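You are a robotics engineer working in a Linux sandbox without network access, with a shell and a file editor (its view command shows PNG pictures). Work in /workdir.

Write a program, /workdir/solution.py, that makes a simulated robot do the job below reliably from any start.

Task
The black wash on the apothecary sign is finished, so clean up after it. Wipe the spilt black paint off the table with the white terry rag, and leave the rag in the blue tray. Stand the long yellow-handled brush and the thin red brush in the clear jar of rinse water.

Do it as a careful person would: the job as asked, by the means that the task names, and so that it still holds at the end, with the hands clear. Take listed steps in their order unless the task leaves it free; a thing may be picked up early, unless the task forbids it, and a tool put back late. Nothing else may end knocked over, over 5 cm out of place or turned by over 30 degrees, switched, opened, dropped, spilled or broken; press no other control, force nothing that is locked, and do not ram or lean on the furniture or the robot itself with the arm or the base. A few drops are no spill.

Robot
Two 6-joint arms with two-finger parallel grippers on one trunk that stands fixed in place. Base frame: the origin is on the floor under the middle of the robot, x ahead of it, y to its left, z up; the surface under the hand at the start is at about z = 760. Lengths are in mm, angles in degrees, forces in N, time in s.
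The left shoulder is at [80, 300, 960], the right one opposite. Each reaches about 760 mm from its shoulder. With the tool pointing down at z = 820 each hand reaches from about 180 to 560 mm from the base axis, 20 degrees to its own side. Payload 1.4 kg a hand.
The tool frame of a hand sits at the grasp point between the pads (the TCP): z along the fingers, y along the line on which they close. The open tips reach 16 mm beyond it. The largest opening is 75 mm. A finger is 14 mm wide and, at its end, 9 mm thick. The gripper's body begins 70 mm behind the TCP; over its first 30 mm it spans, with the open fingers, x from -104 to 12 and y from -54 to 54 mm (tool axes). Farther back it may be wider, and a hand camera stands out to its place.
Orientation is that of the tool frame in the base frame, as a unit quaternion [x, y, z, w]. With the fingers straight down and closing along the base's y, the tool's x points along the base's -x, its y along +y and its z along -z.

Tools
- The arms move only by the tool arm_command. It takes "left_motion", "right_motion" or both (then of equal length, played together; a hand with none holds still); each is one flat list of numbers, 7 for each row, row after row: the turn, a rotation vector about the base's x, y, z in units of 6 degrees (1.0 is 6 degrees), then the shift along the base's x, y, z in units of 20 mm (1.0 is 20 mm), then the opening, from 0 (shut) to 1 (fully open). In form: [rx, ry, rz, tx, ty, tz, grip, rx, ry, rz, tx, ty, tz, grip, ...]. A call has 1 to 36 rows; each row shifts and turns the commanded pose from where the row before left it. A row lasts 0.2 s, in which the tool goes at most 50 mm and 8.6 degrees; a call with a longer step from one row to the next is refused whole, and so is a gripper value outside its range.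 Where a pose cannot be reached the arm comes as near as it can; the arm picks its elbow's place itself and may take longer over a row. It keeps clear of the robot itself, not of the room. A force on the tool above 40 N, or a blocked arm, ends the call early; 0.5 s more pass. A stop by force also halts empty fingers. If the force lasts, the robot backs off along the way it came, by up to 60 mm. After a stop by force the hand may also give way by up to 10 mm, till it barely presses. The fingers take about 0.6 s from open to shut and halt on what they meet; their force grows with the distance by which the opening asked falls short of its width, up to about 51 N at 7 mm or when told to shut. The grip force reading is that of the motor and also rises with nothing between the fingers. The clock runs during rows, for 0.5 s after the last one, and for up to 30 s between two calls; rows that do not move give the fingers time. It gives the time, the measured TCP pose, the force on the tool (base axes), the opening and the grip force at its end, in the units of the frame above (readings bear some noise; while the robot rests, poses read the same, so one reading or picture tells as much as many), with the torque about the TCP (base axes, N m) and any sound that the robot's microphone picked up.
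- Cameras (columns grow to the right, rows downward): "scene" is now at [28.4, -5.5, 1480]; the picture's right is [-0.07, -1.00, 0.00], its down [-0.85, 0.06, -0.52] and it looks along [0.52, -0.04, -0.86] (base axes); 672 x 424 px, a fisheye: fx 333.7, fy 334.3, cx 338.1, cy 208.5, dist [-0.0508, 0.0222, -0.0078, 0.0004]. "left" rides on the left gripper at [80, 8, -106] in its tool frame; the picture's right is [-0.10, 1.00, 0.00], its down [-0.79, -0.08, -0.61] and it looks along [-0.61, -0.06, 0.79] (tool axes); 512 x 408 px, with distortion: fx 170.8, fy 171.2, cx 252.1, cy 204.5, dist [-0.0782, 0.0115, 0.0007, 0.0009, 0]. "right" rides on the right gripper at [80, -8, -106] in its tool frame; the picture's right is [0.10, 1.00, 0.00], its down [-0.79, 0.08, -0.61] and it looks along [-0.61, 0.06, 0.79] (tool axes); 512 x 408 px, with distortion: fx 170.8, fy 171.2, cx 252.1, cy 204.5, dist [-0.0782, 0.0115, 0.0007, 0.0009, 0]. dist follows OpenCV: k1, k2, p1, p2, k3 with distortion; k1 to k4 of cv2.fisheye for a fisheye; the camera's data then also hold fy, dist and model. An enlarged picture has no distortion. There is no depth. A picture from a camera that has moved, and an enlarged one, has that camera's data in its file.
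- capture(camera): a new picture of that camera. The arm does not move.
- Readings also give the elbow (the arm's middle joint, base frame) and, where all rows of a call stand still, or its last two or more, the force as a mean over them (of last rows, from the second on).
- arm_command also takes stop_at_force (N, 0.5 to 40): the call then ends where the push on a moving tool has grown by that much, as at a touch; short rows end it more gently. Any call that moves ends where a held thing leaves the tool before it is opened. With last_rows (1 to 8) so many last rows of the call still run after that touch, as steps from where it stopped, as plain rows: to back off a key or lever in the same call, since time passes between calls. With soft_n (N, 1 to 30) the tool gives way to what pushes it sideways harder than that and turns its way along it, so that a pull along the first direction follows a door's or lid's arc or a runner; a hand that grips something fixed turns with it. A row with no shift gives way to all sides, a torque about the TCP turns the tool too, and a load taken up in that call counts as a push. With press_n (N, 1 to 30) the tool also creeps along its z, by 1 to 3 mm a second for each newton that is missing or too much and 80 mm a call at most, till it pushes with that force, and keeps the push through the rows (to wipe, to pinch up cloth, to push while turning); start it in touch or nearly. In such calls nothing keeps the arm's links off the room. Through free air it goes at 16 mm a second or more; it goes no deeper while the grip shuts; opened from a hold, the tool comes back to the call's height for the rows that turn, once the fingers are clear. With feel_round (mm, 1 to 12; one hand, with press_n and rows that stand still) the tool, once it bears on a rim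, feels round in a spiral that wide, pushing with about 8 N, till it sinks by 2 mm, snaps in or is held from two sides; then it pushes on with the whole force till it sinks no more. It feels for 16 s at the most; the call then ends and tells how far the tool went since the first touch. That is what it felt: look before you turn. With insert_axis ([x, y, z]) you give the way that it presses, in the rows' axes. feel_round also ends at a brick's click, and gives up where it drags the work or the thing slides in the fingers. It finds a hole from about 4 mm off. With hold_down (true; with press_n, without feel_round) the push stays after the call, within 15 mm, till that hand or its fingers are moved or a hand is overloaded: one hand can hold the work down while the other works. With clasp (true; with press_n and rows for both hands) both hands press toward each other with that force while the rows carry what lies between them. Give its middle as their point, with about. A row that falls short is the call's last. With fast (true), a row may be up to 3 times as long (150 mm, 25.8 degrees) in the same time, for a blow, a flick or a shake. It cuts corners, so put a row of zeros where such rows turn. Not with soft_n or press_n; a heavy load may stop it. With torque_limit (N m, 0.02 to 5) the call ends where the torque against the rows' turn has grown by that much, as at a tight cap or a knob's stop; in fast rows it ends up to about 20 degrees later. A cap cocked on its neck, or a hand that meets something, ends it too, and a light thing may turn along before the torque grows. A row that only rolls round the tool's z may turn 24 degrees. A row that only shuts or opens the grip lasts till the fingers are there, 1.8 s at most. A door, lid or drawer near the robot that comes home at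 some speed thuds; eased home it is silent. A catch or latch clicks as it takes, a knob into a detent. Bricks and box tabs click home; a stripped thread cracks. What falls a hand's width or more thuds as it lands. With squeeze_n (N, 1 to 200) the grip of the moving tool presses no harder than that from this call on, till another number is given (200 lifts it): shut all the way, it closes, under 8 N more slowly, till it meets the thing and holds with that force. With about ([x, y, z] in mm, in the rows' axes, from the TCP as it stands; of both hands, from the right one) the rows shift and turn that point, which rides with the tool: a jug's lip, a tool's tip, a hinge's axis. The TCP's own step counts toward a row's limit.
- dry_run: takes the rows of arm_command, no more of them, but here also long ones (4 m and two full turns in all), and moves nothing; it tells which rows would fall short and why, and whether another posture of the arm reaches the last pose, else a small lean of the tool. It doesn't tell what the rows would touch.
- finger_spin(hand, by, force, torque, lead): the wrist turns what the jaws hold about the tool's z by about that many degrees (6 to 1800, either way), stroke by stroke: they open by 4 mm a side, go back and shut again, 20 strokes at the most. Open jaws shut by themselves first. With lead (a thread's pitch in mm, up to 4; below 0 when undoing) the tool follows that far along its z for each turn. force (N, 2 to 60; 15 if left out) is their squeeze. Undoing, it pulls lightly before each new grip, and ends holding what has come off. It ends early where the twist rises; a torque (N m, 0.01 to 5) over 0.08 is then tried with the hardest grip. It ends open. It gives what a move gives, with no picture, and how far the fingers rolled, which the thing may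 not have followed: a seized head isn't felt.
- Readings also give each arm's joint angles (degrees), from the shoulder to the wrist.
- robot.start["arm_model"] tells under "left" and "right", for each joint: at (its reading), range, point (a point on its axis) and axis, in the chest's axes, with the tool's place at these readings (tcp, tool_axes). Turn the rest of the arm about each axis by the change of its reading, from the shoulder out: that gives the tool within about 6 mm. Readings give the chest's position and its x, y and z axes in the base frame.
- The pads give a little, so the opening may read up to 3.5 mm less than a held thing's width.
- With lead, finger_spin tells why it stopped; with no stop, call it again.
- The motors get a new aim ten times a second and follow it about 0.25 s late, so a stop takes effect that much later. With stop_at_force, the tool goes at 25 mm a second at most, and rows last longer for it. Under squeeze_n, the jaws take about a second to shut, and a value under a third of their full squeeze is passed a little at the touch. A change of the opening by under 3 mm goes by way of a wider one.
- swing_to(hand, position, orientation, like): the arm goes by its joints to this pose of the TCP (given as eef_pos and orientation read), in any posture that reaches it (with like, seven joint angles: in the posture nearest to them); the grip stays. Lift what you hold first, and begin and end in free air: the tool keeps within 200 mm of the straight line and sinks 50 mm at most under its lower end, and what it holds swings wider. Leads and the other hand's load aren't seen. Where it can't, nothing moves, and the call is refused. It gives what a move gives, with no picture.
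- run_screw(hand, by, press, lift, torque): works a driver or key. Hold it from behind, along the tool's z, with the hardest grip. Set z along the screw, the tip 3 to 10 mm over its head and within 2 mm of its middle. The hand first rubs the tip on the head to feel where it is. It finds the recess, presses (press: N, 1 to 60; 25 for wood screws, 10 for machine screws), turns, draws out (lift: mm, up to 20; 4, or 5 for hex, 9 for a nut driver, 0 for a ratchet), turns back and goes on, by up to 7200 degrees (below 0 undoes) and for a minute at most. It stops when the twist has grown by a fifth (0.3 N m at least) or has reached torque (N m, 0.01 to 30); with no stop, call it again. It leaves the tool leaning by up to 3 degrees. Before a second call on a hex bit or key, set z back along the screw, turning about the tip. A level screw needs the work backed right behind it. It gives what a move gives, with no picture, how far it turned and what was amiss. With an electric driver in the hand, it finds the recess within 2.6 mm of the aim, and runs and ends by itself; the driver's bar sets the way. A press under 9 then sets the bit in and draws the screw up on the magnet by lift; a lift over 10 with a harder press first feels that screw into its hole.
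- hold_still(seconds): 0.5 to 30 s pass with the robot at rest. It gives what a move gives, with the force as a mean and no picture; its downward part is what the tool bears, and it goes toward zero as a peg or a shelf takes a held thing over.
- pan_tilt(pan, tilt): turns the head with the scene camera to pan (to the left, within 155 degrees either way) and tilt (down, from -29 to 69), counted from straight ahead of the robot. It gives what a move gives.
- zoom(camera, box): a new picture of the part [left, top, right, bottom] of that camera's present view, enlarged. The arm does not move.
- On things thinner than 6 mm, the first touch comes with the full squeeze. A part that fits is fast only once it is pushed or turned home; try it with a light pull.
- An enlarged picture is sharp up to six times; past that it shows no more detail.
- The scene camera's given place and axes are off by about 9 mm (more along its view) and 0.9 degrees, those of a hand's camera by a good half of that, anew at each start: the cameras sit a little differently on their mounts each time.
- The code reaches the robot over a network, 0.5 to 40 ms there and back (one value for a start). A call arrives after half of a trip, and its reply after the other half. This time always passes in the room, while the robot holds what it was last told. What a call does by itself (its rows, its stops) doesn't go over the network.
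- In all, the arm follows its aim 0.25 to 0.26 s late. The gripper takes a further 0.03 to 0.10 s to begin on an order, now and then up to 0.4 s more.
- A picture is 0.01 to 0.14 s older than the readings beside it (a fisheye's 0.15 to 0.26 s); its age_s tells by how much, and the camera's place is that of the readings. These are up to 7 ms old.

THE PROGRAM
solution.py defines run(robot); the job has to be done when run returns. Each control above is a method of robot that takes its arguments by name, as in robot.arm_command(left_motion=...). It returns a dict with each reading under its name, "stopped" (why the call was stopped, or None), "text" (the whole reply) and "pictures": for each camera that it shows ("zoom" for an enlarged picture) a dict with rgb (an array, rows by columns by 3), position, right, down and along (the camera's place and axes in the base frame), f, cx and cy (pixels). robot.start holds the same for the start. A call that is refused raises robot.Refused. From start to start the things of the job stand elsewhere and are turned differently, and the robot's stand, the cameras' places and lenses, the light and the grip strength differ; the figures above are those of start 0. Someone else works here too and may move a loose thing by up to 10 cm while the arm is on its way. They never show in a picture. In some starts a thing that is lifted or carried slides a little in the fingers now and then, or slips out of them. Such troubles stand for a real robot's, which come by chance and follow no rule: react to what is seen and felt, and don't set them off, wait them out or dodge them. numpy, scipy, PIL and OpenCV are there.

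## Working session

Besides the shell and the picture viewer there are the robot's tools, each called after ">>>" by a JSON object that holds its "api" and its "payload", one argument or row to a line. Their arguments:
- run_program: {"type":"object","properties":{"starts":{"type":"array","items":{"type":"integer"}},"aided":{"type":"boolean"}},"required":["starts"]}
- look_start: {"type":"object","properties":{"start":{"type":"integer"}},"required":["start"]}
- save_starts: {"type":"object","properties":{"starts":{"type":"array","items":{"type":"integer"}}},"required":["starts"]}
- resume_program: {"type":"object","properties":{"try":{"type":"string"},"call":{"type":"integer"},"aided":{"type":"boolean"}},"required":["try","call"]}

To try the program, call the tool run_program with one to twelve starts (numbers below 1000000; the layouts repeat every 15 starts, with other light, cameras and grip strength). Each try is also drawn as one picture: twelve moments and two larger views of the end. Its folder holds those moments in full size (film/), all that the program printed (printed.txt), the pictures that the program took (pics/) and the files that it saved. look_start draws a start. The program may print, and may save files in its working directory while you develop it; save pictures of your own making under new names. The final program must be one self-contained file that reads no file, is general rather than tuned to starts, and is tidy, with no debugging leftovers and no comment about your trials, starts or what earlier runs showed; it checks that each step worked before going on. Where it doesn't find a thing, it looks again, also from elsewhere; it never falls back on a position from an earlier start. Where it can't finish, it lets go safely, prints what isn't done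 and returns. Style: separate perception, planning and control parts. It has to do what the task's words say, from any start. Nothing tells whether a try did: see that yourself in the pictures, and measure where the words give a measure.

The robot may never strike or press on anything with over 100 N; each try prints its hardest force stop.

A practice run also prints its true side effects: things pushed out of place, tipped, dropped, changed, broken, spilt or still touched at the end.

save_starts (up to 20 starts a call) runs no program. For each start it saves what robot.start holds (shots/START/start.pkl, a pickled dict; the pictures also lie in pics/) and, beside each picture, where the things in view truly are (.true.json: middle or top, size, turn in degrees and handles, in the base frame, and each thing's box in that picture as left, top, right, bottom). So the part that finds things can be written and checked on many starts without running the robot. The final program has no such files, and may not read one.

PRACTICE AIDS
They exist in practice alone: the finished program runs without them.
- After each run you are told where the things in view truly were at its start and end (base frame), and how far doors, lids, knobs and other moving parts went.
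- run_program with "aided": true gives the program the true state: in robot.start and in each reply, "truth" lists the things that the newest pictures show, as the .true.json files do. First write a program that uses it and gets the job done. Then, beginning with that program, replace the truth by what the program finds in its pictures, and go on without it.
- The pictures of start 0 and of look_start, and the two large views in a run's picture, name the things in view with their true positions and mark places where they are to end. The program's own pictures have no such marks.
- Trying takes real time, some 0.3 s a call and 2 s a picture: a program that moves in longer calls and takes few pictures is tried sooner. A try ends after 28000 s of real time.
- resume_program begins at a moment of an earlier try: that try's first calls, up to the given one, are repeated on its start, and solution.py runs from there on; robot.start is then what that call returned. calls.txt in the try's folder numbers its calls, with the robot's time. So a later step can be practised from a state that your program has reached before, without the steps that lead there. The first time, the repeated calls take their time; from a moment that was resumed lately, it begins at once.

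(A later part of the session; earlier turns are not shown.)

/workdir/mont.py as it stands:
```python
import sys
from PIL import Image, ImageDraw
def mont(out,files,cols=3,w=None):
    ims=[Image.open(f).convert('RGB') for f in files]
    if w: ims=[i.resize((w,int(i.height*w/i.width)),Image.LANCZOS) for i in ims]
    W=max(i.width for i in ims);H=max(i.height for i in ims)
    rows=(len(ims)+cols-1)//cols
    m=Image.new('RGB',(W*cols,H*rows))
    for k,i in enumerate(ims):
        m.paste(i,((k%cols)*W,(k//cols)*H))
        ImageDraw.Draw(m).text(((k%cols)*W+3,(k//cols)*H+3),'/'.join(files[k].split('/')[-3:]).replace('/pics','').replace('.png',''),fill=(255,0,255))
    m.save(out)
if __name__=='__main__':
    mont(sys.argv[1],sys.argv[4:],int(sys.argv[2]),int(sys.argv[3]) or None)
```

```bash
cd /workdir && cut -c1-230 runs/011_start13/log.txt; ls runs/011_start13/pics | grep png | tr '\n' ' '
```

```text
     truth terry rag {'centre': [657.0, 30.0, 769.0], 'corners': [[701.0, 107.0, 766.0], [620.0, 107.0, 764.0], [602.0, -21.0, 764.0], [672.0, -56.0, 778.0]], 'top_z': 793.0}
     truth flat paint brush {'centre': [588.0, -396.0, 767.0], 'yaw': 63.0, 'tilt': 11, 'foot_top_z': [756.0, 779.0]}
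     truth water jar {'centre': [480.0, -310.0, 825.0], 'yaw': -90.0, 'tilt': 0, 'foot_top_z': [760.0, 890.0]}
     truth detail brush {'centre': [426.0, 15.0, 763.0], 'yaw': -157.0, 'tilt': 0, 'foot_top_z': [760.0, 766.0]}
     truth sorting tray {'centre': [323.0, -186.0, 772.0], 'yaw': 90.0, 'tilt': 0, 'foot_top_z': [760.0, 785.0]}
== survey
== clear_view
    plan_route -> array(2, 6)
  #3 t=6 left travel at [ 86.8 606.4 947.5] tipz 931.7 lag [ 0.1  1.1 -1. ] [ 0.2  0.3 -0.1] w 74.9 F [0.9, 2.9, 0.7]
    plan_route -> array(2, 6)
  #4 t=9 right travel at [  87.  -606.3  946.5] tipz 930.6 lag [ 0.3 -1.  -2. ] [0.2 0.2 0. ] w 74.9 F [0.3, -1.8, 0.3]
  #5 capture {'camera': 'scene'}
  #6 zoom {'camera': 'scene', 'box': [102, 91, 366, 355]}
  #7 zoom {'camera': 'scene', 'box': [309, 91, 573, 355]}
    jar_guesses -> [[ 477. -300.  760.], [ 699. -291.  760.], [ 576. -363.  760.]]
== locate_jar [[ 477. -300.  760.], [ 699. -291.  760.], [ 576. -363.  760.]]
  #8 zoom {'camera': 'scene', 'box': [403, 140, 512, 249]}
    fit_jar -> [ 477. -300.  760.]
    find_standing_brush yellow brush -> None
    find_standing_brush red brush -> None
    find_tray -> [[ 321.8 -180.   760. ], [0. 1. 0.]]
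    find_spill -> Patch([494.7 -90.8 760. ] az 112 n 1092)
    find_rag -> Patch([649.6  41.2 760. ] az 88 n 5303)
    find_lying_brush yellow brush -> Stick(tip [ 659.8 -239.6  767. ] dir [47.5 88.   0. ] az 62 scale 0.98 match 0.97)
    find_lying_brush red brush -> Stick(tip [336.1 -14.2 763. ] dir [-91.3 -40.7  -0. ] az -156 scale 1.0 match 0.99)
== take_rag
    plan_pinch -> Move(left cost 0.45 p [639.3  41.7 778.3] q [-26.8  73.6  39.7  29.3  15.4 -19.1])
    plan_pinch -> Move(right cost 1.67 p [627.3  38.  777.7] q [32.3 79.7 29.4 28.6 -8.3  8.9])
== approach Move(left cost 0.45 p [639.3  41.7 778.3] q [-26.8  73.6  39.7  29.3  15.4 -19.1]) 66.0
    plan_route -> array(2, 6)
  #9 t=19 left travel at [567.1  44.8 863.9] tipz 851.6 lag [-1.6  0.2  1.4] [-0.   0.4 -0.6] w 65.8 F [-4.8, 3.0, 0.5]
== expect_unmoved rag jar
  #10 capture {'camera': 'scene'}
    has_moved -> False
    has_moved -> False
  #11 t=21 left glide at [639.   39.1 813.7] tipz 801.6 lag [-0.3 -2.6  5.4] [-0.3 -0.7  0.2] w 65.8 F [-10.9, 4.5, -0.9]
     truth terry rag {'centre': [657.0, 31.0, 769.0], 'corners': [[702.0, 108.0, 766.0], [621.0, 109.0, 764.0], [601.0, -25.0, 764.0], [674.0, -56.0, 779.0]], 'top_z': 791.0}
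     truth terry rag {'centre': [659.0, 33.0, 767.0], 'corners': [[710.0, 109.0, 766.0], [629.0, 119.0, 764.0], [604.0, -40.0, 765.0], [682.0, -57.0, 778.0]], 'top_z': 784.0}
     truth terry rag {'centre': [659.0, 33.0, 767.0], 'corners': [[710.0, 109.0, 766.0], [629.0, 119.0, 764.0], [604.0, -40.0, 764.0], [682.0, -57.0, 778.0]], 'top_z': 784.0}
     truth terry rag {'centre': [660.0, 32.0, 766.0], 'corners': [[713.0, 108.0, 766.0], [632.0, 120.0, 764.0], [606.0, -41.0, 765.0], [684.0, -58.0, 778.0]], 'top_z': 784.0}
     truth terry rag {'centre': [662.0, 32.0, 766.0], 'corners': [[714.0, 108.0, 766.0], [633.0, 119.0, 764.0], [607.0, -42.0, 765.0], [685.0, -58.0, 779.0]], 'top_z': 785.0}
  #16 t=25 left lower at [643.7  39.4 785.7] tipz 773.7 lag [ 6.  -5.  12.4] [-1.  -2.2  0.1] w 65.8 F [4.9, -3.5, 2.7]
     truth terry rag {'centre': [657.0, 35.0, 769.0], 'corners': [[696.0, 101.0, 763.0], [626.0, 85.0, 773.0], [596.0, -3.0, 766.0], [664.0, -44.0, 774.0]], 'top_z': 788.0}
  #17 t=28 left set_opening at [643.7  39.8 786.4] tipz 774.4 lag [ 6.  -4.6 13.1] [-1.  -2.   0.1] w 7.1 F [-3.2, 0.8, 1.7]
     truth terry rag {'centre': [580.0, 46.0, 814.0], 'corners': [[628.0, 83.0, 800.0], [558.0, 80.0, 797.0], [519.0, 29.0, 807.0], [573.0, -6.0, 766.0]], 'top_z': 852.0}
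  #18 t=30 left glide at [566.9  44.9 855.4] tipz 842.9 lag [-1.8  0.3 -7.1] [ 0.1  1.2 -0.5] w 7.1 F [7.7, -4.6, -1.0]
== wipe left
    plan_wipe -> [Move(left cost 0.42 p [490.5 -83.5 783.6] q [-40.   60.9  60.5  28.1 -10.5  17.2]), array(12, 3)]
== approach Move(left cost 0.42 p [490.5 -83.5 783.6] q [-40.   60.9  60.5  28.1 -10.5  17.2])
    plan_route -> array(3, 6)
     truth terry rag {'centre': [478.0, -44.0, 840.0], 'corners': [[531.0, -62.0, 821.0], [469.0, 9.0, 794.0], [424.0, -9.0, 841.0], [501.0, -91.0, 859.0]], 'top_z': 882.0}
  #19 t=34 left travel at [472.2 -41.7 883.5] tipz 870.0 lag [2.9 5.  2.1] [-0.3 -0.4  1.9] w 6.5 F [-3.0, 2.9, -0.2]
== expect_unmoved jar tray
  #20 capture {'camera': 'scene'}
     truth terry rag {'centre': [478.0, -44.0, 840.0], 'corners': [[531.0, -62.0, 821.0], [468.0, 9.0, 793.0], [425.0, -8.0, 841.0], [500.0, -91.0, 859.0]], 'top_z': 882.0}
    has_moved -> False
    has_moved -> False
     truth terry rag {'centre': [498.0, -75.0, 781.0], 'corners': [[562.0, -95.0, 768.0], [495.0, -11.0, 765.0], [434.0, -69.0, 768.0], [515.0, -129.0, 789.0]], 'top_z': 815.0}
  #21 t=35 left glide at [492.9 -79.  817.4] tipz 803.8 lag [2.4 4.5 3.8] [0.  0.1 1. ] w 6.5 F [-6.3, 6.0, 0.6]
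     truth terry rag {'centre': [499.0, -77.0, 778.0], 'corners': [[564.0, -96.0, 768.0], [495.0, -11.0, 766.0], [434.0, -69.0, 768.0], [515.0, -131.0, 783.0]], 'top_z': 810.0}
     truth terry rag {'centre': [500.0, -78.0, 776.0], 'corners': [[566.0, -98.0, 768.0], [496.0, -12.0, 768.0], [434.0, -68.0, 769.0], [515.0, -132.0, 779.0]], 'top_z': 807.0}
     truth terry rag {'centre': [500.0, -78.0, 773.0], 'corners': [[567.0, -99.0, 762.0], [496.0, -12.0, 768.0], [434.0, -68.0, 769.0], [516.0, -133.0, 775.0]], 'top_z': 800.0}
     truth terry rag {'centre': [500.0, -78.0, 770.0], 'corners': [[568.0, -99.0, 763.0], [496.0, -12.0, 768.0], [434.0, -68.0, 769.0], [516.0, -132.0, 773.0]], 'top_z': 792.0}
     truth terry rag {'centre': [501.0, -79.0, 770.0], 'corners': [[569.0, -99.0, 762.0], [496.0, -12.0, 768.0], [435.0, -68.0, 769.0], [517.0, -133.0, 769.0]], 'top_z': 792.0}
  #26 t=39 left lower at [493.3 -85.7 793.7] tipz 780.2 lag [ 8.3  0.2 15.1] [-0.7 -1.2  1.4] w 6.5 F [1.4, -0.7, 2.5]
     truth terry rag {'centre': [479.0, -109.0, 769.0], 'corners': [[550.0, -123.0, 764.0], [469.0, -43.0, 766.0], [410.0, -104.0, 768.0], [499.0, -160.0, 769.0]], 'top_z': 792.0}
     truth terry rag {'centre': [489.0, -90.0, 769.0], 'corners': [[560.0, -106.0, 763.0], [475.0, -25.0, 765.0], [418.0, -86.0, 768.0], [508.0, -141.0, 766.0]], 'top_z': 790.0}
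  #28 t=54 left glide at [485.8 -92.2 791. ] tipz 777.6 lag [ 0.8 -6.3 12.4] [-1.2 -0.8  0.7] w 6.5 F [-8.2, 4.2, 0.8]
     truth terry rag {'centre': [477.0, -53.0, 832.0], 'corners': [[529.0, -73.0, 813.0], [483.0, 2.0, 789.0], [428.0, -10.0, 836.0], [496.0, -103.0, 849.0]], 'top_z': 874.0}
  #29 t=56 left glide at [471.5 -50.3 876.2] tipz 862.6 lag [ 2.2 -3.6 -5.2] [0.2 0.1 0.8] w 6.5 F [6.6, -6.1, -0.1]
    plan_wait -> [-28.   37.2  68.   36.7 -10.7  17.8]
    plan_route -> array(2, 6)
     truth terry rag {'centre': [539.0, 19.0, 893.0], 'corners': [[594.0, 5.0, 878.0], [535.0, 72.0, 847.0], [486.0, 57.0, 891.0], [564.0, -26.0, 915.0]], 'top_z': 933.0}
  #30 t=58 left travel at [531.   25.  936.3] tipz 923.7 lag [ -3.4  -2.8 -13.1] [ 0.7  1.3 -0.7] w 6.5 F [-0.6, -0.4, -1.3]
  #31 zoom {'camera': 'scene', 'box': [327, 158, 418, 249]}
     truth terry rag {'centre': [539.0, 19.0, 893.0], 'corners': [[594.0, 6.0, 878.0], [537.0, 72.0, 848.0], [486.0, 56.0, 891.0], [564.0, -26.0, 915.0]], 'top_z': 933.0}
    find_residue -> None
== stow_rag left
    plan_stow -> Move(left cost 2.11 p [ 315.5 -177.4  796.5] q [-64.   59.8  57.   43.9  16.3 -38.7])
== approach Move(left cost 2.11 p [ 315.5 -177.4  796.5] q [-64.   59.8  57.   43.9  16.3 -38.7])
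    plan_route -> array(3, 6)
     truth terry rag {'centre': [323.0, -174.0, 860.0], 'corners': [[373.0, -161.0, 836.0], [288.0, -126.0, 823.0], [258.0, -168.0, 869.0], [368.0, -204.0, 874.0]], 'top_z': 906.0}
  #32 t=62 left travel at [ 315.3 -178.3  907.3] tipz 892.8 lag [-0.2 -0.9  5.8] [-0.4  0.2 -1.5] w 6.5 F [2.3, -3.2, 1.3]
== expect_unmoved jar tray
  #33 capture {'camera': 'scene'}
     truth terry rag {'centre': [323.0, -174.0, 860.0], 'corners': [[373.0, -161.0, 836.0], [288.0, -126.0, 823.0], [258.0, -167.0, 869.0], [368.0, -204.0, 874.0]], 'top_z': 906.0}
    has_moved -> False
    has_moved -> False
     truth terry rag {'centre': [323.0, -174.0, 860.0], 'corners': [[373.0, -161.0, 836.0], [288.0, -125.0, 823.0], [259.0, -165.0, 869.0], [368.0, -204.0, 874.0]], 'top_z': 906.0}
  #34 t=63 left glide at [ 315.7 -178.   907.1] tipz 892.6 lag [ 0.2 -0.6  5.6] [-0.4  0.2 -1.5] w 6.5 F [0.1, 1.1, 0.9]
     truth terry rag {'centre': [323.0, -171.0, 800.0], 'corners': [[372.0, -159.0, 774.0], [303.0, -113.0, 770.0], [259.0, -162.0, 807.0], [364.0, -203.0, 808.0]], 'top_z': 844.0}
  #35 t=65 left glide at [ 314.6 -177.9  845.5] tipz 830.9 lag [-0.9 -0.5 -1. ] [ 0.3  0.6 -1.3] w 6.5 F [1.4, -4.3, 1.5]
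     truth terry rag {'centre': [325.0, -170.0, 793.0], 'corners': [[376.0, -155.0, 769.0], [304.0, -113.0, 767.0], [262.0, -153.0, 797.0], [365.0, -201.0, 802.0]], 'top_z': 835.0}
     truth terry rag {'centre': [326.0, -170.0, 790.0], 'corners': [[379.0, -152.0, 768.0], [304.0, -113.0, 767.0], [282.0, -198.0, 768.0], [371.0, -200.0, 801.0]], 'top_z': 830.0}
     truth terry rag {'centre': [326.0, -170.0, 787.0], 'corners': [[379.0, -151.0, 768.0], [304.0, -113.0, 767.0], [282.0, -198.0, 768.0], [371.0, -201.0, 799.0]], 'top_z': 826.0}
     truth terry rag {'centre': [327.0, -170.0, 785.0], 'corners': [[376.0, -147.0, 772.0], [304.0, -113.0, 767.0], [282.0, -198.0, 768.0], [372.0, -202.0, 797.0]], 'top_z': 823.0}
     truth terry rag {'centre': [328.0, -170.0, 783.0], 'corners': [[378.0, -147.0, 774.0], [304.0, -113.0, 767.0], [282.0, -198.0, 768.0], [372.0, -204.0, 793.0]], 'top_z': 818.0}
     truth terry rag {'centre': [328.0, -168.0, 779.0], 'corners': [[379.0, -147.0, 774.0], [304.0, -112.0, 767.0], [282.0, -198.0, 768.0], [368.0, -205.0, 791.0]], 'top_z': 810.0}
     truth terry rag {'centre': [328.0, -169.0, 778.0], 'corners': [[379.0, -147.0, 774.0], [304.0, -112.0, 767.0], [282.0, -198.0, 769.0], [368.0, -206.0, 789.0]], 'top_z': 806.0}
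     truth terry rag {'centre': [328.0, -169.0, 776.0], 'corners': [[379.0, -147.0, 774.0], [304.0, -112.0, 768.0], [283.0, -198.0, 769.0], [366.0, -207.0, 788.0]], 'top_z': 801.0}
     truth terry rag {'centre': [328.0, -169.0, 775.0], 'corners': [[379.0, -147.0, 774.0], [305.0, -112.0, 768.0], [283.0, -198.0, 769.0], [366.0, -207.0, 787.0]], 'top_z': 798.0}
     truth terry rag {'centre': [328.0, -170.0, 775.0], 'corners': [[379.0, -147.0, 774.0], [305.0, -113.0, 768.0], [283.0, -198.0, 769.0], [366.0, -208.0, 787.0]], 'top_z': 798.0}
     truth sorting tray {'centre': [323.0, -186.0, 772.0], 'yaw': 89.0, 'tilt': 0, 'foot_top_z': [760.0, 785.0]}
  #45 t=72 left lower at [ 317.2 -180.2  797.9] tipz 783.5 lag [ 4.1 -8.3 21.4] [-1.9 -1.1 -0.8] w 6.5 F [-0.3, 1.4, 4.1]
     truth terry rag {'centre': [329.0, -167.0, 777.0], 'corners': [[378.0, -139.0, 784.0], [278.0, -131.0, 775.0], [283.0, -199.0, 768.0], [364.0, -206.0, 790.0]], 'top_z': 801.0}
  #46 t=74 left set_opening at [ 317.8 -181.1  801.7] tipz 787.3 lag [ 4.7 -9.2 25.2] [-1.9 -1.4 -1.9] w 35.9 F [-0.8, 2.2, -0.1]
     truth terry rag {'centre': [327.0, -166.0, 779.0], 'corners': [[378.0, -142.0, 779.0], [278.0, -128.0, 773.0], [283.0, -199.0, 768.0], [362.0, -206.0, 792.0]], 'top_z': 808.0}
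  #47 t=77 left glide at [ 318.8 -178.2  909.1] tipz 894.7 lag [ 3.3 -0.8  7.6] [-0.7 -0.5  0.1] w 35.9 F [2.6, -6.3, 2.4]
== survey
== clear_view
    plan_route -> array(2, 6)
  #48 t=85 left travel at [ 88.2 605.2 947. ] tipz 931.1 lag [ 1.5 -0.1 -1.5] [-0.2  0.4 -0. ] w 35.9 F [1.0, 3.9, 0.7]
  #49 capture {'camera': 'scene'}
  #50 zoom {'camera': 'scene', 'box': [102, 91, 366, 355]}
  #51 zoom {'camera': 'scene', 'box': [309, 91, 573, 355]}
    jar_guesses -> [[ 477. -300.  760.], [ 699. -288.  760.], [ 576. -363.  760.]]
== locate_jar [[ 477. -300.  760.], [ 699. -288.  760.], [ 576. -363.  760.]]
  #52 zoom {'camera': 'scene', 'box': [403, 140, 512, 249]}
    fit_jar -> [ 477. -300.  760.]
    find_standing_brush yellow brush -> None
    find_standing_brush red brush -> None
    find_tray -> [[ 321.  -180.8  760. ], [0. 1. 0.]]
    find_rag -> Patch([751.8  86.1 760. ] az 73 n 2353)
    find_lying_brush yellow brush -> Stick(tip [ 659.7 -239.6  767. ] dir [47.5 88.   0. ] az 62 scale 0.98 match 0.97)
    find_lying_brush red brush -> Stick(tip [336.1 -14.3 763. ] dir [-91.3 -40.7  -0. ] az -156 scale 1.0 match 0.99)
  #53 zoom {'camera': 'scene', 'box': [355, 203, 476, 324]}
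== take_brush yellow brush
    plan_brush yellow brush Stick(tip [ 659.7 -239.6  767. ] dir [47.5 88.   0. ] az 62 scale 0.98 match 0.97) -> Move(right cost 0.66 p [ 566.3 -412.8  775.7] q [-21.1  64.7  55.1  58.7  11.9  97.4])
== approach Move(right cost 0.66 p [ 566.3 -412.8  775.7] q [-21.1  64.7  55.1  58.7  11.9  97.4]) 34.0
    plan_route -> array(2, 6)
  #54 t=92 right travel at [ 561.5 -423.   835. ] tipz 819.3 lag [ 0.6 -0.1  5.6] [-0.7 -0.7  0.2] w 33.8 F [-5.3, 2.2, 0.9]
== expect_unmoved yellow brush jar
  #55 capture {'camera': 'scene'}
    has_moved -> False
    has_moved -> False
  #56 capture {'camera': 'right'}
    find_handle yellow brush Stick(tip [ 659.7 -239.6  767. ] dir [47.5 88.   0. ] az 62 scale 0.98 match 0.97) -> [[ 579.6 -420.2  767. ], [0.5 0.9 0. ]]
  #57 t=93 right glide at [ 580.3 -422.6  802. ] tipz 786.3 lag [ 0.7 -2.4  6.3] [-0.6 -0.5  0.1] w 33.8 F [4.2, -2.5, 1.0]
  #60 t=96 right lower at [ 578.9 -420.3  782.3] tipz 766.7 lag [ 0.1 -2.1  7.6] [-0.1  0.  -0.1] w 33.5 F [7.7, -3.6, 2.1]
     truth flat paint brush {'centre': [587.0, -395.0, 767.0], 'yaw': 63.0, 'tilt': 11, 'foot_top_z': [756.0, 779.0]}
     truth flat paint brush {'centre': [581.0, -399.0, 832.0], 'yaw': 63.0, 'tilt': 11, 'foot_top_z': [822.0, 843.0]}
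  #62 t=100 right glide at [ 575.5 -427.7  848.9] tipz 833.3 lag [ 1.4  2.5 -0.5] [ 0.1  0.1 -0.2] w 8.5 F [-4.9, 2.9, -2.0]
== stand_brush right
    plan_stand yellow brush Stick(tip [190.7  -0.   49.4] dir [97.8  0.  20.8] az 0 scale 0.98 match 0.97) -> Move(right cost 0.47 p [ 481.6 -321.   959.9] q [-21.6   8.7 133.3 -29.6  57.2 -10.9])
== approach Move(right cost 0.47 p [ 481.6 -321.   959.9] q [-21.6   8.7 133.3 -29.6  57.2 -10.9])
    plan_route -> array(3, 6)
     truth flat paint brush {'centre': [503.0, -313.0, 1098.0], 'yaw': 152.0, 'tilt': 88, 'foot_top_z': [934.0, 1261.0]}
  #63 t=107 right travel at [ 488.6 -327.3 1132. ] tipz 1128.5 lag [ 2.5 -0.1 -2.9] [ 0.2  0.9 -0.3] w 8.5 F [3.5, -1.0, 2.9]
== look_at_hold right
  #64 zoom {'camera': 'scene', 'box': [377, 9, 607, 239]}
    find_carried_brush yellow brush Stick(tip [190.7  -0.   49.4] dir [97.8  0.  20.8] az 0 scale 0.98 match 0.97) -> Stick(tip [197.8  10.7  54.1] dir [99.   0.9 14.1] az 1 scale 1.0 match 0.99)
    plan_stand yellow brush Stick(tip [197.8  10.7  54.1] dir [99.   0.9 14.1] az 1 scale 1.0 match 0.99) -> Move(right cost 0.65 p [ 482.1 -325.7  968.1] q [-21.6   6.8 130.8 -22.3  56.4 -16.2])
== expect_unmoved jar
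  #65 capture {'camera': 'scene'}
    has_moved -> False
     truth flat paint brush {'centre': [503.0, -316.0, 1109.0], 'yaw': 165.0, 'tilt': 86, 'foot_top_z': [945.0, 1274.0]}
  #66 t=108 right glide at [ 489.1 -327.4 1143.5] tipz 1139.8 lag [-0.6 -0.5  0.4] [ 0.4  0.1 -0.3] w 8.5 F [0.4, -0.3, -1.2]
     truth flat paint brush {'centre': [500.0, -315.0, 1040.0], 'yaw': 165.0, 'tilt': 86, 'foot_top_z': [876.0, 1204.0]}
  #67 t=110 right glide at [ 486.6 -326.1 1074.6] tipz 1070.8 lag [-0.1  0.3  1.5] [ 0.5  0.3 -0.2] w 8.5 F [3.3, -3.3, 2.6]
     truth flat paint brush {'centre': [497.0, -313.0, 972.0], 'yaw': 166.0, 'tilt': 86, 'foot_top_z': [808.0, 1136.0]}
  #68 t=112 right glide at [ 482.7 -324.8 1006. ] tipz 1002.3 lag [-0.9  1.1  2.9] [ 0.3 -0.  -0.2] w 8.5 F [0.4, -0.7, 1.6]
     truth flat paint brush {'centre': [498.0, -314.0, 965.0], 'yaw': 169.0, 'tilt': 86, 'foot_top_z': [801.0, 1130.0]}
     truth flat paint brush {'centre': [496.0, -314.0, 958.0], 'yaw': 169.0, 'tilt': 86, 'foot_top_z': [794.0, 1123.0]}
     truth flat paint brush {'centre': [497.0, -314.0, 951.0], 'yaw': 169.0, 'tilt': 85, 'foot_top_z': [787.0, 1116.0]}
     truth flat paint brush {'centre': [497.0, -314.0, 944.0], 'yaw': 167.0, 'tilt': 86, 'foot_top_z': [779.0, 1108.0]}
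     truth flat paint brush {'centre': [497.0, -313.0, 938.0], 'yaw': 167.0, 'tilt': 86, 'foot_top_z': [774.0, 1102.0]}
     truth flat paint brush {'centre': [496.0, -313.0, 930.0], 'yaw': 167.0, 'tilt': 86, 'foot_top_z': [765.0, 1094.0]}
  #74 t=117 right lower at [ 481.6 -325.8  963.5] tipz 959.7 lag [-0.   0.   2.4] [-0.  -0.3 -0.2] w 8.5 F [0.2, -0.2, 2.4]
== look_at_hold right
  #75 zoom {'camera': 'scene', 'box': [388, 77, 552, 241]}
    find_carried_brush yellow brush Stick(tip [197.8  10.7  54.1] dir [99.   0.9 14.1] az 1 scale 1.0 match 0.99) -> Stick(tip [196.8  15.2  51.4] dir [99.1  2.7 12.9] az 2 scale 1.0 match 0.99)
     truth flat paint brush {'centre': [527.0, -317.0, 906.0], 'yaw': 173.0, 'tilt': 62, 'foot_top_z': [764.0, 1049.0]}
  #76 t=119 right set_opening at [ 481.1 -325.6  962.9] tipz 959.1 lag [-0.5  0.2  1.8] [-0.1 -0.1 -0.2] w 36.3 F [-1.1, -0.3, 0.6]
  #77 t=121 right glide at [ 431.4 -363.   991.9] tipz 988.0 lag [-0.2  1.3 -4.7] [ 0.2  0.6 -0.4] w 36.3 F [1.5, 0.8, -1.6]
== survey
== clear_view
    plan_route -> array(2, 6)
  #78 t=125 right travel at [  88.  -603.8  947.6] tipz 931.8 lag [ 1.3  1.5 -0.9] [-0.4 -0.3  0.5] w 36.3 F [-0.6, 3.6, -2.1]
  #79 capture {'camera': 'scene'}
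  #80 zoom {'camera': 'scene', 'box': [102, 91, 366, 355]}
  #81 zoom {'camera': 'scene', 'box': [309, 91, 573, 355]}
    jar_guesses -> [[ 474. -300.  760.], [ 708. -258.  760.], [ 684. -345.  760.]]
== locate_jar [[ 474. -300.  760.], [ 708. -258.  760.], [ 684. -345.  760.]]
  #82 zoom {'camera': 'scene', 'box': [403, 141, 512, 250]}
    fit_jar -> [ 477. -299.  760.]
    find_standing_brush yellow brush -> Stick(tip [ 429. -299.  765.] dir [-57.5   5.6 -81.6] az 174 scale 1.0 match 0.99)
    find_standing_brush red brush -> None
    find_tray -> [[ 321.  -180.8  760. ], [0. 1. 0.]]
    find_rag -> Patch([751.8  86.  760. ] az 73 n 2354)
    find_lying_brush yellow brush -> None
    find_lying_brush red brush -> Stick(tip [336.  -14.3 763. ] dir [-91.4 -40.7  -0. ] az -156 scale 1.0 match 0.99)
== take_brush red brush
    plan_brush red brush Stick(tip [336.  -14.3 763. ] dir [-91.4 -40.7  -0. ] az -156 scale 1.0 match 0.99) -> Move(left cost 2.65 p [466.4  43.8 775.8] q [-30.8  57.4  65.2  51.6   8.2 -54.4])
== approach Move(left cost 2.65 p [466.4  43.8 775.8] q [-30.8  57.4  65.2  51.6   8.2 -54.4]) 34.0
    plan_route -> array(3, 6)
  #83 t=134 left travel at [461.   42.  834.4] tipz 818.7 lag [3.3 2.1 4.5] [ 0.  -0.2 -0.1] w 33.8 F [-5.6, 4.4, -0.3]
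== expect_unmoved red brush jar
  #84 capture {'camera': 'scene'}
    has_moved -> False
    has_moved -> False
  #85 capture {'camera': 'left'}
    find_handle red brush Stick(tip [336.  -14.3 763. ] dir [-91.4 -40.7  -0. ] az -156 scale 1.0 match 0.99) -> [[470.7  33.8 763. ], [-0.9 -0.4 -0. ]]
  #86 t=135 left glide at [474.9  32.8 803.7] tipz 788.0 lag [ 4.2 -1.   7.9] [-0.3 -0.9  0.2] w 33.8 F [-4.0, 2.5, 1.1]
  #90 t=138 left lower at [471.5  33.5 778.5] tipz 762.7 lag [ 4.7 -0.  10.7] [-0.1 -0.8 -0.1] w 34.0 F [4.3, -2.7, 4.7]
     truth detail brush {'centre': [426.0, 16.0, 763.0], 'yaw': -157.0, 'tilt': 0, 'foot_top_z': [760.0, 766.0]}
     truth detail brush {'centre': [413.0, 17.0, 824.0], 'yaw': -157.0, 'tilt': 2, 'foot_top_z': [819.0, 829.0]}
  #92 t=142 left glide at [460.7  33.1 839.7] tipz 823.9 lag [ -1.3   3.1 -10.2] [ 0.5  1.3 -0.2] w 3.2 F [-1.5, 3.1, -3.0]
== stand_brush left
    plan_stand red brush Stick(tip [142.8   0.  -12.2] dir [ 98.5  -0.  -17.4] az -0 scale 1.0 match 0.99) -> Move(left cost 2.60 p [ 487.7 -285.   926.4] q [-45.2  77.3  48.1 -47.8 -36.8 -15.6])
== approach Move(left cost 2.60 p [ 487.7 -285.   926.4] q [-45.2  77.3  48.1 -47.8 -36.8 -15.6])
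    plan_route -> array(3, 6)
     truth detail brush {'centre': [496.0, -294.0, 1023.0], 'yaw': 176.0, 'tilt': 88, 'foot_top_z': [934.0, 1113.0]}
  #93 t=148 left travel at [ 497.5 -281.2 1086.1] tipz 1088.8 lag [2.1 3.  4.7] [0.2 0.5 0.7] w 3.2 F [-1.8, 2.4, 0.8]
== look_at_hold left
  #94 zoom {'camera': 'scene', 'box': [384, 66, 557, 239]}
    find_carried_brush red brush Stick(tip [142.8   0.  -12.2] dir [ 98.5  -0.  -17.4] az -0 scale 1.0 match 0.99) -> Stick(tip [158.2   5.8 -26.1] dir [ 98.3   1.7 -18.5] az 1 scale 1.0 match 0.98)
    plan_stand red brush Stick(tip [158.2   5.8 -26.1] dir [ 98.3   1.7 -18.5] az 1 scale 1.0 match 0.98) -> Move(left cost 3.04 p [ 486.9 -292.   929.2] q [-48.7  72.5  57.8 -51.6 -21.4 -13.3])
== expect_unmoved jar
  #95 capture {'camera': 'scene'}
    has_moved -> False
     truth detail brush {'centre': [497.0, -305.0, 1023.0], 'yaw': -173.0, 'tilt': 88, 'foot_top_z': [934.0, 1112.0]}
  #96 t=150 left glide at [ 497.7 -289.9 1087.8] tipz 1090.5 lag [  3.4  -0.3 -11.4] [ 0.7  1.1 -0.1] w 3.2 F [4.8, -5.6, -1.5]
     truth detail brush {'centre': [495.0, -303.0, 980.0], 'yaw': -162.0, 'tilt': 90, 'foot_top_z': [891.0, 1070.0]}
  #97 t=152 left glide at [ 492.9 -288.1 1043.2] tipz 1046.3 lag [ 1.5  2.5 12. ] [-0.7 -0.4  0. ] w 3.2 F [4.9, -3.8, 1.8]
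     truth flat paint brush {'centre': [526.0, -320.0, 906.0], 'yaw': 174.0, 'tilt': 60, 'foot_top_z': [761.0, 1051.0]}
     truth detail brush {'centre': [493.0, -304.0, 910.0], 'yaw': -164.0, 'tilt': 90, 'foot_top_z': [821.0, 1000.0]}
  #98 t=154 left glide at [ 490.9 -289.6  972.8] tipz 975.9 lag [2.5 1.9 9.6] [-0.5 -0.1 -0.1] w 3.2 F [0.9, -0.9, 2.2]
     truth flat paint brush {'centre': [526.0, -320.0, 906.0], 'yaw': 175.0, 'tilt': 60, 'foot_top_z': [761.0, 1051.0]}
     truth detail brush {'centre': [491.0, -305.0, 901.0], 'yaw': -165.0, 'tilt': 90, 'foot_top_z': [811.0, 990.0]}
     truth flat paint brush {'centre': [526.0, -320.0, 906.0], 'yaw': 176.0, 'tilt': 60, 'foot_top_z': [762.0, 1051.0]}
     truth detail brush {'centre': [491.0, -305.0, 897.0], 'yaw': -166.0, 'tilt': 89, 'foot_top_z': [808.0, 987.0]}
     truth detail brush {'centre': [490.0, -305.0, 885.0], 'yaw': -171.0, 'tilt': 89, 'foot_top_z': [795.0, 974.0]}
     truth detail brush {'centre': [489.0, -306.0, 881.0], 'yaw': -168.0, 'tilt': 89, 'foot_top_z': [792.0, 971.0]}
     truth detail brush {'centre': [488.0, -306.0, 870.0], 'yaw': -170.0, 'tilt': 89, 'foot_top_z': [781.0, 960.0]}
     truth detail brush {'centre': [488.0, -305.0, 863.0], 'yaw': -169.0, 'tilt': 89, 'foot_top_z': [774.0, 953.0]}
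  #104 t=158 left lower at [ 485.6 -292.   926.7] tipz 929.6 lag [0.5 0.7 5.5] [-0.   0.2  0.2] w 3.2 F [1.4, -0.3, 1.6]
== look_at_hold left
  #105 zoom {'camera': 'scene', 'box': [404, 129, 514, 240]}
     truth detail brush {'centre': [488.0, -305.0, 864.0], 'yaw': -169.0, 'tilt': 89, 'foot_top_z': [774.0, 953.0]}
    find_carried_brush red brush Stick(tip [158.2   5.8 -26.1] dir [ 98.3   1.7 -18.5] az 1 scale 1.0 match 0.98) -> None
     truth detail brush {'centre': [505.0, -306.0, 850.0], 'yaw': -175.0, 'tilt': 85, 'foot_top_z': [764.0, 936.0]}
  #106 t=160 left set_opening at [ 485.7 -291.8  925.7] tipz 928.6 lag [0.6 0.9 4.5] [-0.   0.2  0.2] w 36.2 F [-3.5, 3.9, 2.6]
     truth flat paint brush {'centre': [526.0, -318.0, 906.0], 'yaw': 177.0, 'tilt': 60, 'foot_top_z': [762.0, 1051.0]}
     truth water jar {'centre': [480.0, -309.0, 825.0], 'yaw': -89.0, 'tilt': 0, 'foot_top_z': [760.0, 890.0]}
     truth detail brush {'centre': [505.0, -304.0, 850.0], 'yaw': -173.0, 'tilt': 85, 'foot_top_z': [764.0, 936.0]}
  #107 t=162 left glide at [ 463.5 -233.5  918. ] tipz 920.6 lag [ -0.3  -1.1 -11.4] [0.9 0.5 0.4] w 36.2 F [5.3, -7.4, -5.8]
== survey
== clear_view
    plan_route -> array(3, 6)
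  #109 t=171 left travel at [ 90.  608.6 947.7] tipz 931.9 lag [ 3.3  3.3 -0.8] [ 0.3 -0.5 -0.1] w 36.2 F [0.3, 3.8, 1.1]
  #110 capture {'camera': 'scene'}
  #111 zoom {'camera': 'scene', 'box': [102, 91, 366, 355]}
  #112 zoom {'camera': 'scene', 'box': [309, 91, 573, 355]}
    jar_guesses -> [[ 474. -297.  760.], [ 708. -261.  760.], [ 684. -348.  760.]]
== locate_jar [[ 474. -297.  760.], [ 708. -261.  760.], [ 684. -348.  760.]]
  #113 zoom {'camera': 'scene', 'box': [402, 141, 511, 250]}
    fit_jar -> [ 477. -298.  760.]
    find_standing_brush yellow brush -> Stick(tip [ 429. -298.  765.] dir [-57.5   5.6 -81.6] az 174 scale 1.0 match 0.98)
    find_standing_brush red brush -> Stick(tip [ 489. -304.  765.] dir [-22.2  -9.1 -97.1] az -158 scale 1.0 match 0.99)
    find_tray -> [[ 320.2 -180.8  760. ], [0. 1. 0.]]
    find_rag -> Patch([751.8  86.1 760. ] az 73 n 2350)
    find_lying_brush yellow brush -> None
    find_lying_brush red brush -> Stick(tip [ 510.7 -312.1  763. ] dir [-93.3  35.9  -0. ] az 159 scale 1.04 match 0.90)
000_left.png 000_right.png 000_scene.png 006_scene.png 007_zoom.png 008_zoom.png 009_zoom.png 012_scene.png 024_scene.png 038_zoom.png 041_scene.png 060_scene.png 061_zoom.png 062_zoom.png 063_zoom.png 064_zoom.png 067_scene.png 068_right.png 078_zoom.png 079_scene.png 090_zoom.png 095_scene.png 096_zoom.png 097_zoom.png 098_zoom.png 101_scene.png 102_left.png 112_zoom.png 113_scene.png 124_zoom.png 130_scene.png 131_zoom.png 132_zoom.png 133_zoom.png 
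```

```bash
cd /workdir && python mont.py view/a.png 4 480 runs/011_start7/pics/072_zoom.png runs/011_start7/pics/084_zoom.png runs/011_start7/pics/094_zoom.png runs/011_start7/pics/092_zoom.png runs/011_start13/pics/038_zoom.png runs/011_start13/pics/064_zoom.png runs/011_start13/pics/124_zoom.png runs/011_start13/pics/133_zoom.png
```

```text
(no output)
```

View /workdir/view/a.png

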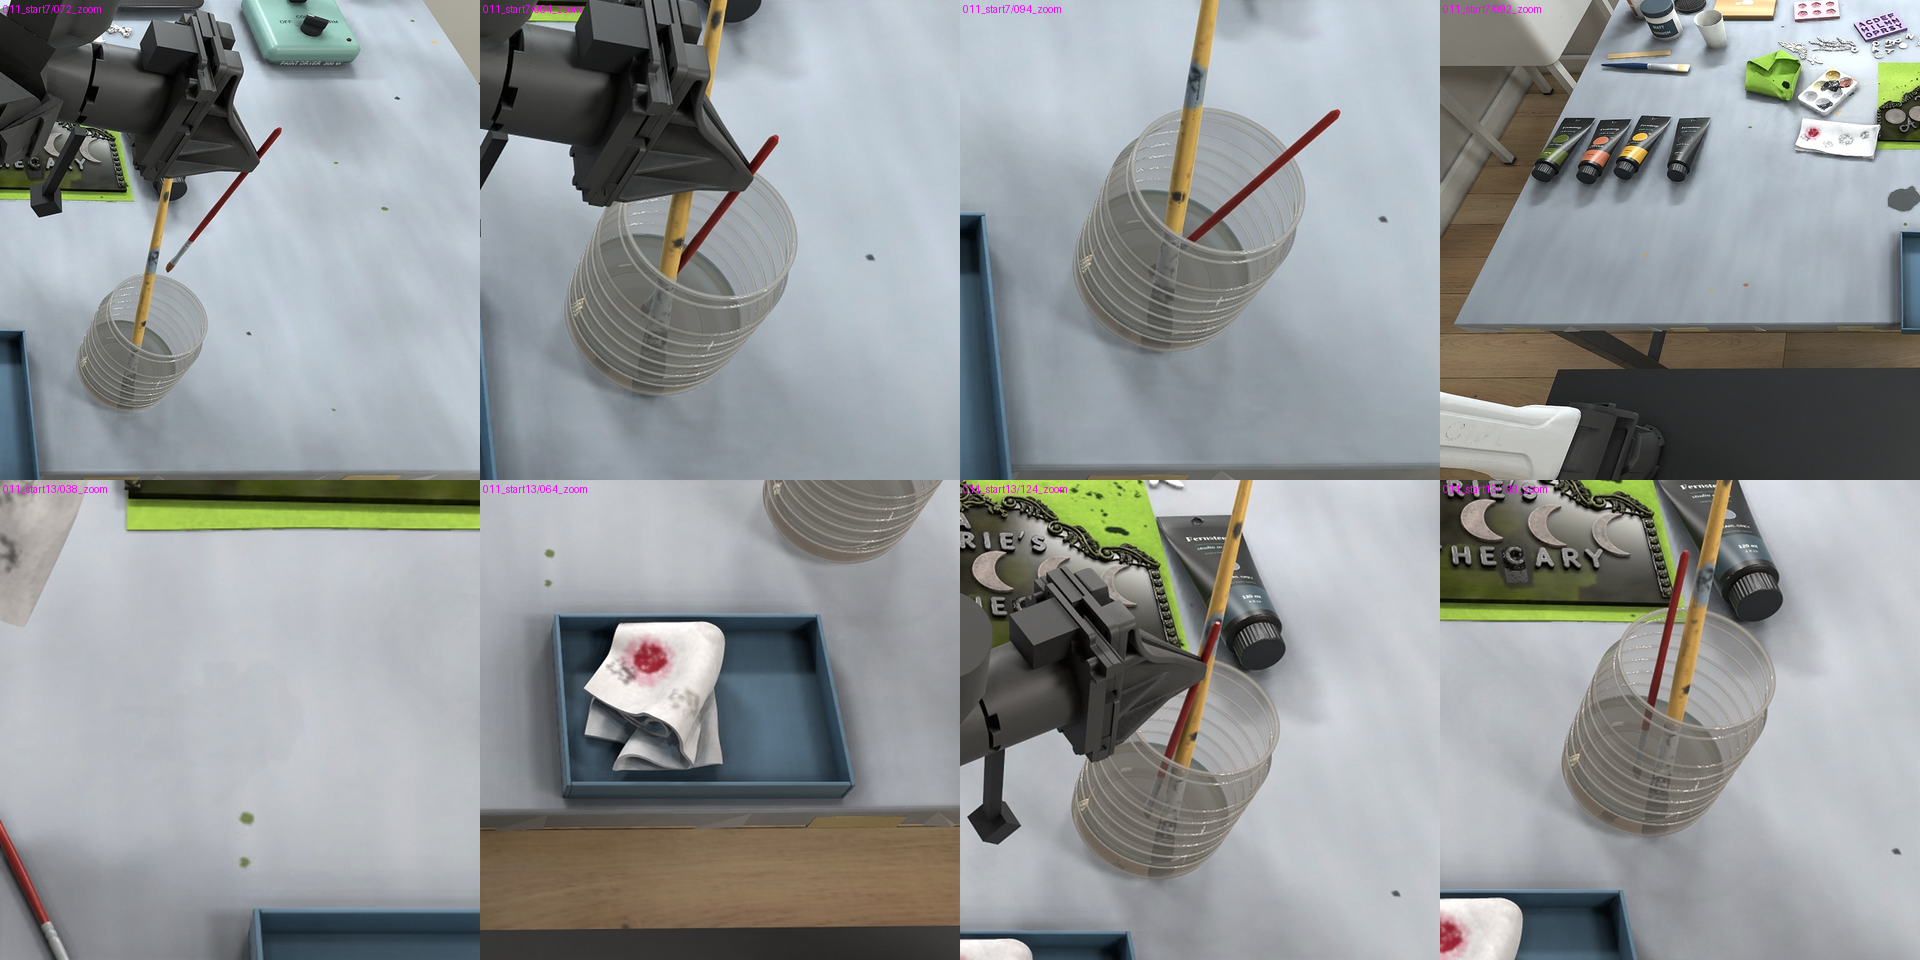

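```bash
cd /workdir && cat t11.py t12.py; time python t12.py 1 2 3 4 5 6 7 8 9 11 12 13 2>&1 | cut -c1-200
```

```text
exec(open('dev.py').read())
import pickle
M,H=[470,30],[350,680]
def table_of(i):
    fs=sorted(glob.glob(f'runs/009_start{i}/pics/*_zoom.png'))
    P=[pic(f) for f in fs[:2]]; t=Table(); t.eye=P[0].eye
    t.tray=find_tray(P,M,H); t.jar=fit_jar(pic(fs[2]),jar_guesses(P,M,H)[0])
    t.spill=find_spill(P,M,H,t.jar); t.rag=find_rag(P,M,H,t.jar)
    t.lying={b:find_lying_brush(P,M,H,b) for b in (YELLOW_BRUSH,RED_BRUSH)}
    t.ground=map_ground(P,M,H,t.jar,np.concatenate([t.spill.points]+[brush_points(*x) for x in t.lying.items()]))
    return t
if __name__=='__main__':
    ims=[]
    for i in (1,3,5,9,12,13):
        t=table_of(i); im=rel(t.ground.chart); r=flip(t.ground.room); im[r==0]=im[r==0]//2+np.array([120,0,0],np.uint8); im[flip(t.ground.inland)==0]//=3
        ims.append(cv2.resize(im,None,fx=1.6,fy=1.6))
    tile(ims,2)
__name__='x'
exec(open('t11.py').read())
def show(n,m,t0):
    if not np.isfinite(m.cost): print('  ',n,'NONE'); return
    z=m.pose.R[:,2]
    print('  ',n,m.hand,'cost %.2f'%m.cost,'q',np.round(inverse(m.hand,m.pose)).astype(int),'down %.0f az %.0f'%(np.degrees(np.arccos(-z[2])),azimuth(z)),'%.1fs'%(time.time()-t0),end=' ')
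for i in map(int,sys.argv[1:]):
    t=table_of(i); print(i,'jar',t.jar)
    t0=time.time(); m=min((plan_pinch(t,h) for h in HANDS),key=lambda m:m.cost); show('pinch',m,t0); print()
    h=m.hand
    t0=time.time(); m,s=plan_wipe(t,h,t.spill,None); show('wipe',m,t0); print(len(s),azimuth(s[1]-s[0]))
    t0=time.time(); m=plan_stow(t,h,np.zeros(3)); show('stow',m,t0); print()
    for b in (YELLOW_BRUSH,RED_BRUSH):
        lean=unit((t.jar-arm_base('left'))*[1,1,0]) if b is YELLOW_BRUSH else None
        t0=time.time(); m=plan_brush(t,b,t.lying[b],lean); show(b.name,m,t0)
        if not np.isfinite(m.cost): continue
        held=in_tool_frame(t.lying[b],m.pose); print('held',held.tip)
        t0=time.time(); s=plan_stand(t,m.hand,b,held,lean); show('  stand',s,t0); st=in_base_frame(held,s.pose); print('lean az %.0f'%azimuth(-st.pointing),'z %.0f'%st.tip[2],end=' ')
        t0=time.time(); r=plan_route(t,m.hand,inverse(m.hand,m.hover),inverse(m.hand,s.hover),10,brush_load(b,held)); print('route',None if r is None else len(r),'%.1f'%(time.time()-t0))
        way=unit(-st.pointing*[1,1,0]); t.standing[b]=st._replace(pointing=unit(st.tip-(t.jar+130*UP+40*way)))
1 jar [ 430. -311.  760.]
   pinch left cost 1.77 q [-17  69  45  36   7 -11] down 31 az -4 0.0s 
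   wipe left cost 0.19 q [-34  56  67  38  -5  15] down 20 az -50 0.3s 9 90.0
   stow left cost 1.52 q [-47  47  79  51   3 -60] down 4 az 13 0.0s 
   yellow brush right cost 3.76 q [-14  66  54  69  15 104] down 17 az 106 0.5s held [210.3   0.   53.4]
     stand right cost 0.51 q [-22  -3 133  -8  56 -22] down 72 az 38 0.0s lean az -9 z 765 route 3 0.5
   red brush right cost 2.58 q [47 72 38 62  1 80] down 8 az 57 0.5s held [145.   0.  13.]
     stand right cost 1.70 q [-22   5 154 -54  47   0] down 80 az 26 0.0s lean az -21 z 785 route 3 0.3
2 jar [ 432. -202.  760.]
   pinch left cost 1.63 q [-17  71  38  49   5 -12] down 22 az -4 0.0s 
   wipe left cost 0.09 q [-36  57  65  48   5 -26] down 12 az -10 0.2s 12 67.5
   stow left cost 1.66 q [-55  49  77  53   4 -69] down 4 az 14 0.0s 
   yellow brush right cost 1.06 q [-11  48  88  40  11 108] down 12 az 61 0.5s held [190.7   0.   49.4]
     stand right cost 0.43 q [ -9   1 142 -31  56 -10] down 78 az 50 0.0s lean az -42 z 765 route 3 0.4
   red brush right cost 3.70 q [ 67  74  32  63   6 -67] down 12 az 98 0.2s held [142.8   0.  -12.3]
     stand right cost 2.58 q [ -4  14 153 -71  51  -5] down 86 az 48 0.0s lean az 48 z 785 route 3 0.3
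3 jar [550.  33. 760.]
   pinch left cost 1.50 q [34 48 83 48  0 -8] down 1 az 42 0.0s 
   wipe left cost 0.00 q [ -6  26 121  33   0  84] down 0 az 0 0.3s 9 135.0
   stow left cost 1.50 q [-28  26 116  37   1 -64] down 1 az 36 0.0s 
   yellow brush NONE
   red brush left cost 0.82 q [ 43  24 126  29   0 -12] down 0 az 0 0.2s held [145.  -0.  13.]
     stand left cost 0.81 q [-15  40 103 -39 -56  12] down 82 az -72 0.0s lean az -72 z 770 route 3 0.6
4 jar [ 376. -239.  760.]
   pinch left cost 1.57 q [-8 72 35 56  1 -4] down 16 az -4 0.0s 
   wipe left cost 0.00 q [-22  47  84  49   0 -92] down 0 az 0 0.3s 12 0.0
   stow left cost 1.52 q [-60  47  80  51  -3  55] down 4 az -115 0.0s 
   yellow brush right cost 2.66 q [  5  50  79  40  22 -55] down 24 az 71 0.3s held [-178.1    0.    87.6]
     stand right cost 0.85 q [-23   9 133  29  66 108] down 66 az 64 0.0s lean az -30 z 765 route 3 0.4
   red brush left cost 2.03 q [-40  27 122  31   0  51] down 0 az 0 0.3s held [145.  -0.  13.]
     stand left cost 2.03 q [-46  52  88 -50 -50  -8] down 90 az -96 0.0s lean az -6 z 785 route 3 0.6
5 jar [ 395. -246.  760.]
   pinch left cost 1.33 q [-23  75  37  31  18 -22] down 40 az 5 0.0s 
   wipe left cost 0.72 q [-36  57  68  25 -13  21] down 32 az -60 0.1s 9 90.0
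   stow left cost 1.69 q [-52  46  81  42 -12  47] down 16 az -100 0.0s 
   yellow brush right cost 0.91 q [-16  65  55  58  12 102] down 12 az 62 0.6s held [190.7  -0.   49.4]
     stand right cost 0.49 q [-17 -12 154 -32  53  -8] down 78 az 38 0.0s lean az -54 z 765 route 2 0.0
   red brush left cost 2.17 q [  2  56  68  47   4 -24] down 10 az 26 0.2s held [142.8  -0.  -12.2]
     stand left cost 1.94 q [-44  66  67 -52 -63 -14] down 94 az -108 0.0s lean az -63 z 785 route 3 0.4
6 jar [ 426. -218.  760.]
   pinch left cost 1.67 q [-18  68  45  42   6 -13] down 25 az -3 0.0s 
   wipe left cost 0.06 q [-38  58  62  49   4 -17] down 12 az -20 0.2s 12 45.0
   stow left cost 2.89 q [-70  59  57  45   3  -8] down 19 az -61 0.0s 
   yellow brush right cost 1.00 q [-13  50  83  43  12 105] down 12 az 62 0.4s held [190.7  -0.   49.4]
     stand right cost 0.47 q [-12   0 142 -29  59 -13] down 78 az 50 0.0s lean az -42 z 765 route 3 0.4
   red brush left cost 2.03 q [-36  13 144  26   0  94] down 2 az 140 0.5s held [145.   0.  13.]
     stand left cost 1.68 q [-40  57  79 -46 -56  -8] down 90 az -96 0.0s lean az -6 z 785 route 3 0.4
7 jar [ 374. -266.  760.]
   pinch left cost 1.88 q [-22  73  39  32  11 -16] down 37 az -3 0.0s 
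   wipe left cost 0.38 q [-38  58  65  29  -1   2] down 28 az -40 0.1s 9 90.0
   stow left cost 1.79 q [-55  47  80  36  -9  27] down 19 az -83 0.0s 
   yellow brush right cost 0.83 q [-16  62  61  55  12 102] down 12 az 62 0.4s held [190.7  -0.   49.4]
     stand right cost 0.53 q [-17 -18 151 -14  51 -17] down 72 az 38 0.0s lean az -9 z 765 route 2 0.0
   red brush left cost 2.39 q [-24  60  61  59   0  58] down 0 az 0 0.4s held [145.  -0.  13.]
     stand left cost 2.39 q [-49  57  66 -18 -58  13] down 82 az -108 0.0s lean az -108 z 785 route 3 0.9
8 jar [ 502. -265.  760.]
   pinch left cost 2.02 q [-20  76  35  29   6  -8] down 40 az -10 0.0s 
   wipe left cost 0.98 q [-33  59  66  25 -21  31] down 36 az -70 0.2s 9 90.0
   stow left cost 1.54 q [-52  50  74  51  -5  43] down 7 az -95 0.0s 
   yellow brush right cost 0.81 q [-16  70  45  63  12 103] down 12 az 61 0.4s held [190.7  -0.   49.4]
     stand right cost 0.50 q [-17  17 121 -20  64 -17] down 78 az 50 0.0s lean az -42 z 765 route 3 0.5
   red brush left cost 1.97 q [-14  59  63  50  -5  28] down 10 az -42 0.2s held [142.8   0.  -12.2]
     stand left cost 1.92 q [-41  76  52 -50 -41 -17] down 100 az -83 0.0s lean az 6 z 785 route 3 0.4
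9 jar [ 437. -214.  760.]
   pinch left cost 1.67 q [-17  68  45  42   6 -13] down 25 az -3 0.0s 
   wipe left cost 0.06 q [-37  58  62  49   3 -16] down 12 az -20 0.2s 12 44.99999999999999
   stow left cost 3.23 q [-70  61  57  32   8 -14] down 31 az -55 0.0s 
   yellow brush right cost 1.06 q [-14  49  85  43  12 104] down 12 az 62 0.4s held [210.3   0.   53.5]
     stand right cost 0.45 q [-11   0 137 -24  59 -12] down 78 az 50 0.0s lean az -42 z 765 route 3 0.4
   red brush left cost 1.66 q [-31  35 108  37   0  -3] down 0 az 0 0.8s held [145.   0.  13.]
     stand left cost 1.66 q [-39  58  77 -44 -57  -8] down 90 az -96 0.0s lean az -6 z 785 route 3 0.4
11 jar [ 478. -203.  760.]
   pinch left cost 1.77 q [-17  71  42  37   7 -12] down 31 az -3 0.0s 
   wipe left cost 0.16 q [-35  57  64  41   8 -24] down 20 az -10 0.2s 12 44.99999999999999
   stow left cost 1.90 q [-69  59  63  56  17  98] down 17 az 14 0.0s 
   yellow brush right cost 1.11 q [-10  57  70  49  11 108] down 12 az 62 0.4s held [190.7  -0.   49.4]
     stand right cost 0.43 q [ -8  10 132 -31  55 -10] down 78 az 50 0.0s lean az -42 z 765 route 3 0.4
   red brush left cost 1.62 q [  3  42  96  42   0 -81] down 0 az 0 0.3s held [145.   0.  13.]
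     stand left cost 1.62 q [-36  64  65 -38 -60  -8] down 90 az -96 0.0s lean az -6 z 785 route 3 0.3
12 jar [ 492. -259.  760.]
   pinch left cost 1.95 q [-21  75  35  33   6  -8] down 37 az -10 0.0s 
   wipe left cost 0.40 q [-38  59  62  31   4  -7] down 28 az -30 0.2s 12 67.5
   stow left cost 2.00 q [-61  60  57  45  18 -44] down 25 az -14 0.0s 
   yellow brush right cost 0.76 q [-16  66  53  59  12 103] down 12 az 62 0.5s held [190.7   0.   49.4]
     stand right cost 0.49 q [-16  15 124 -22  63 -16] down 78 az 50 0.0s lean az -42 z 765 route 3 0.5
   red brush NONE
13 jar [ 477. -300.  760.]
   pinch left cost 1.47 q [-28  78  31  36  20 -26] down 40 az 4 0.0s 
   wipe left cost 0.42 q [-40  61  60  28 -10  17] down 32 az -60 0.2s 12 45.0
   stow left cost 2.11 q [-64  60  57  44  16 -39] down 25 az -22 0.0s 
   yellow brush right cost 0.65 q [-21  65  55  59  12  98] down 12 az 62 0.5s held [190.7   0.   49.4]
     stand right cost 0.47 q [-22   9 133 -30  57 -11] down 78 az 38 0.0s lean az -54 z 765 route 3 0.5
   red brush left cost 2.40 q [-31  58  65  52   8 -54] down 10 az 24 0.3s held [142.8   0.  -12.2]
     stand left cost 2.35 q [-45  78  48 -48 -37 -16] down 100 az -83 0.0s lean az 6 z 785 route 3 0.5
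real	1m2.497s
user	0m59.495s
sys	0m3.945s
```

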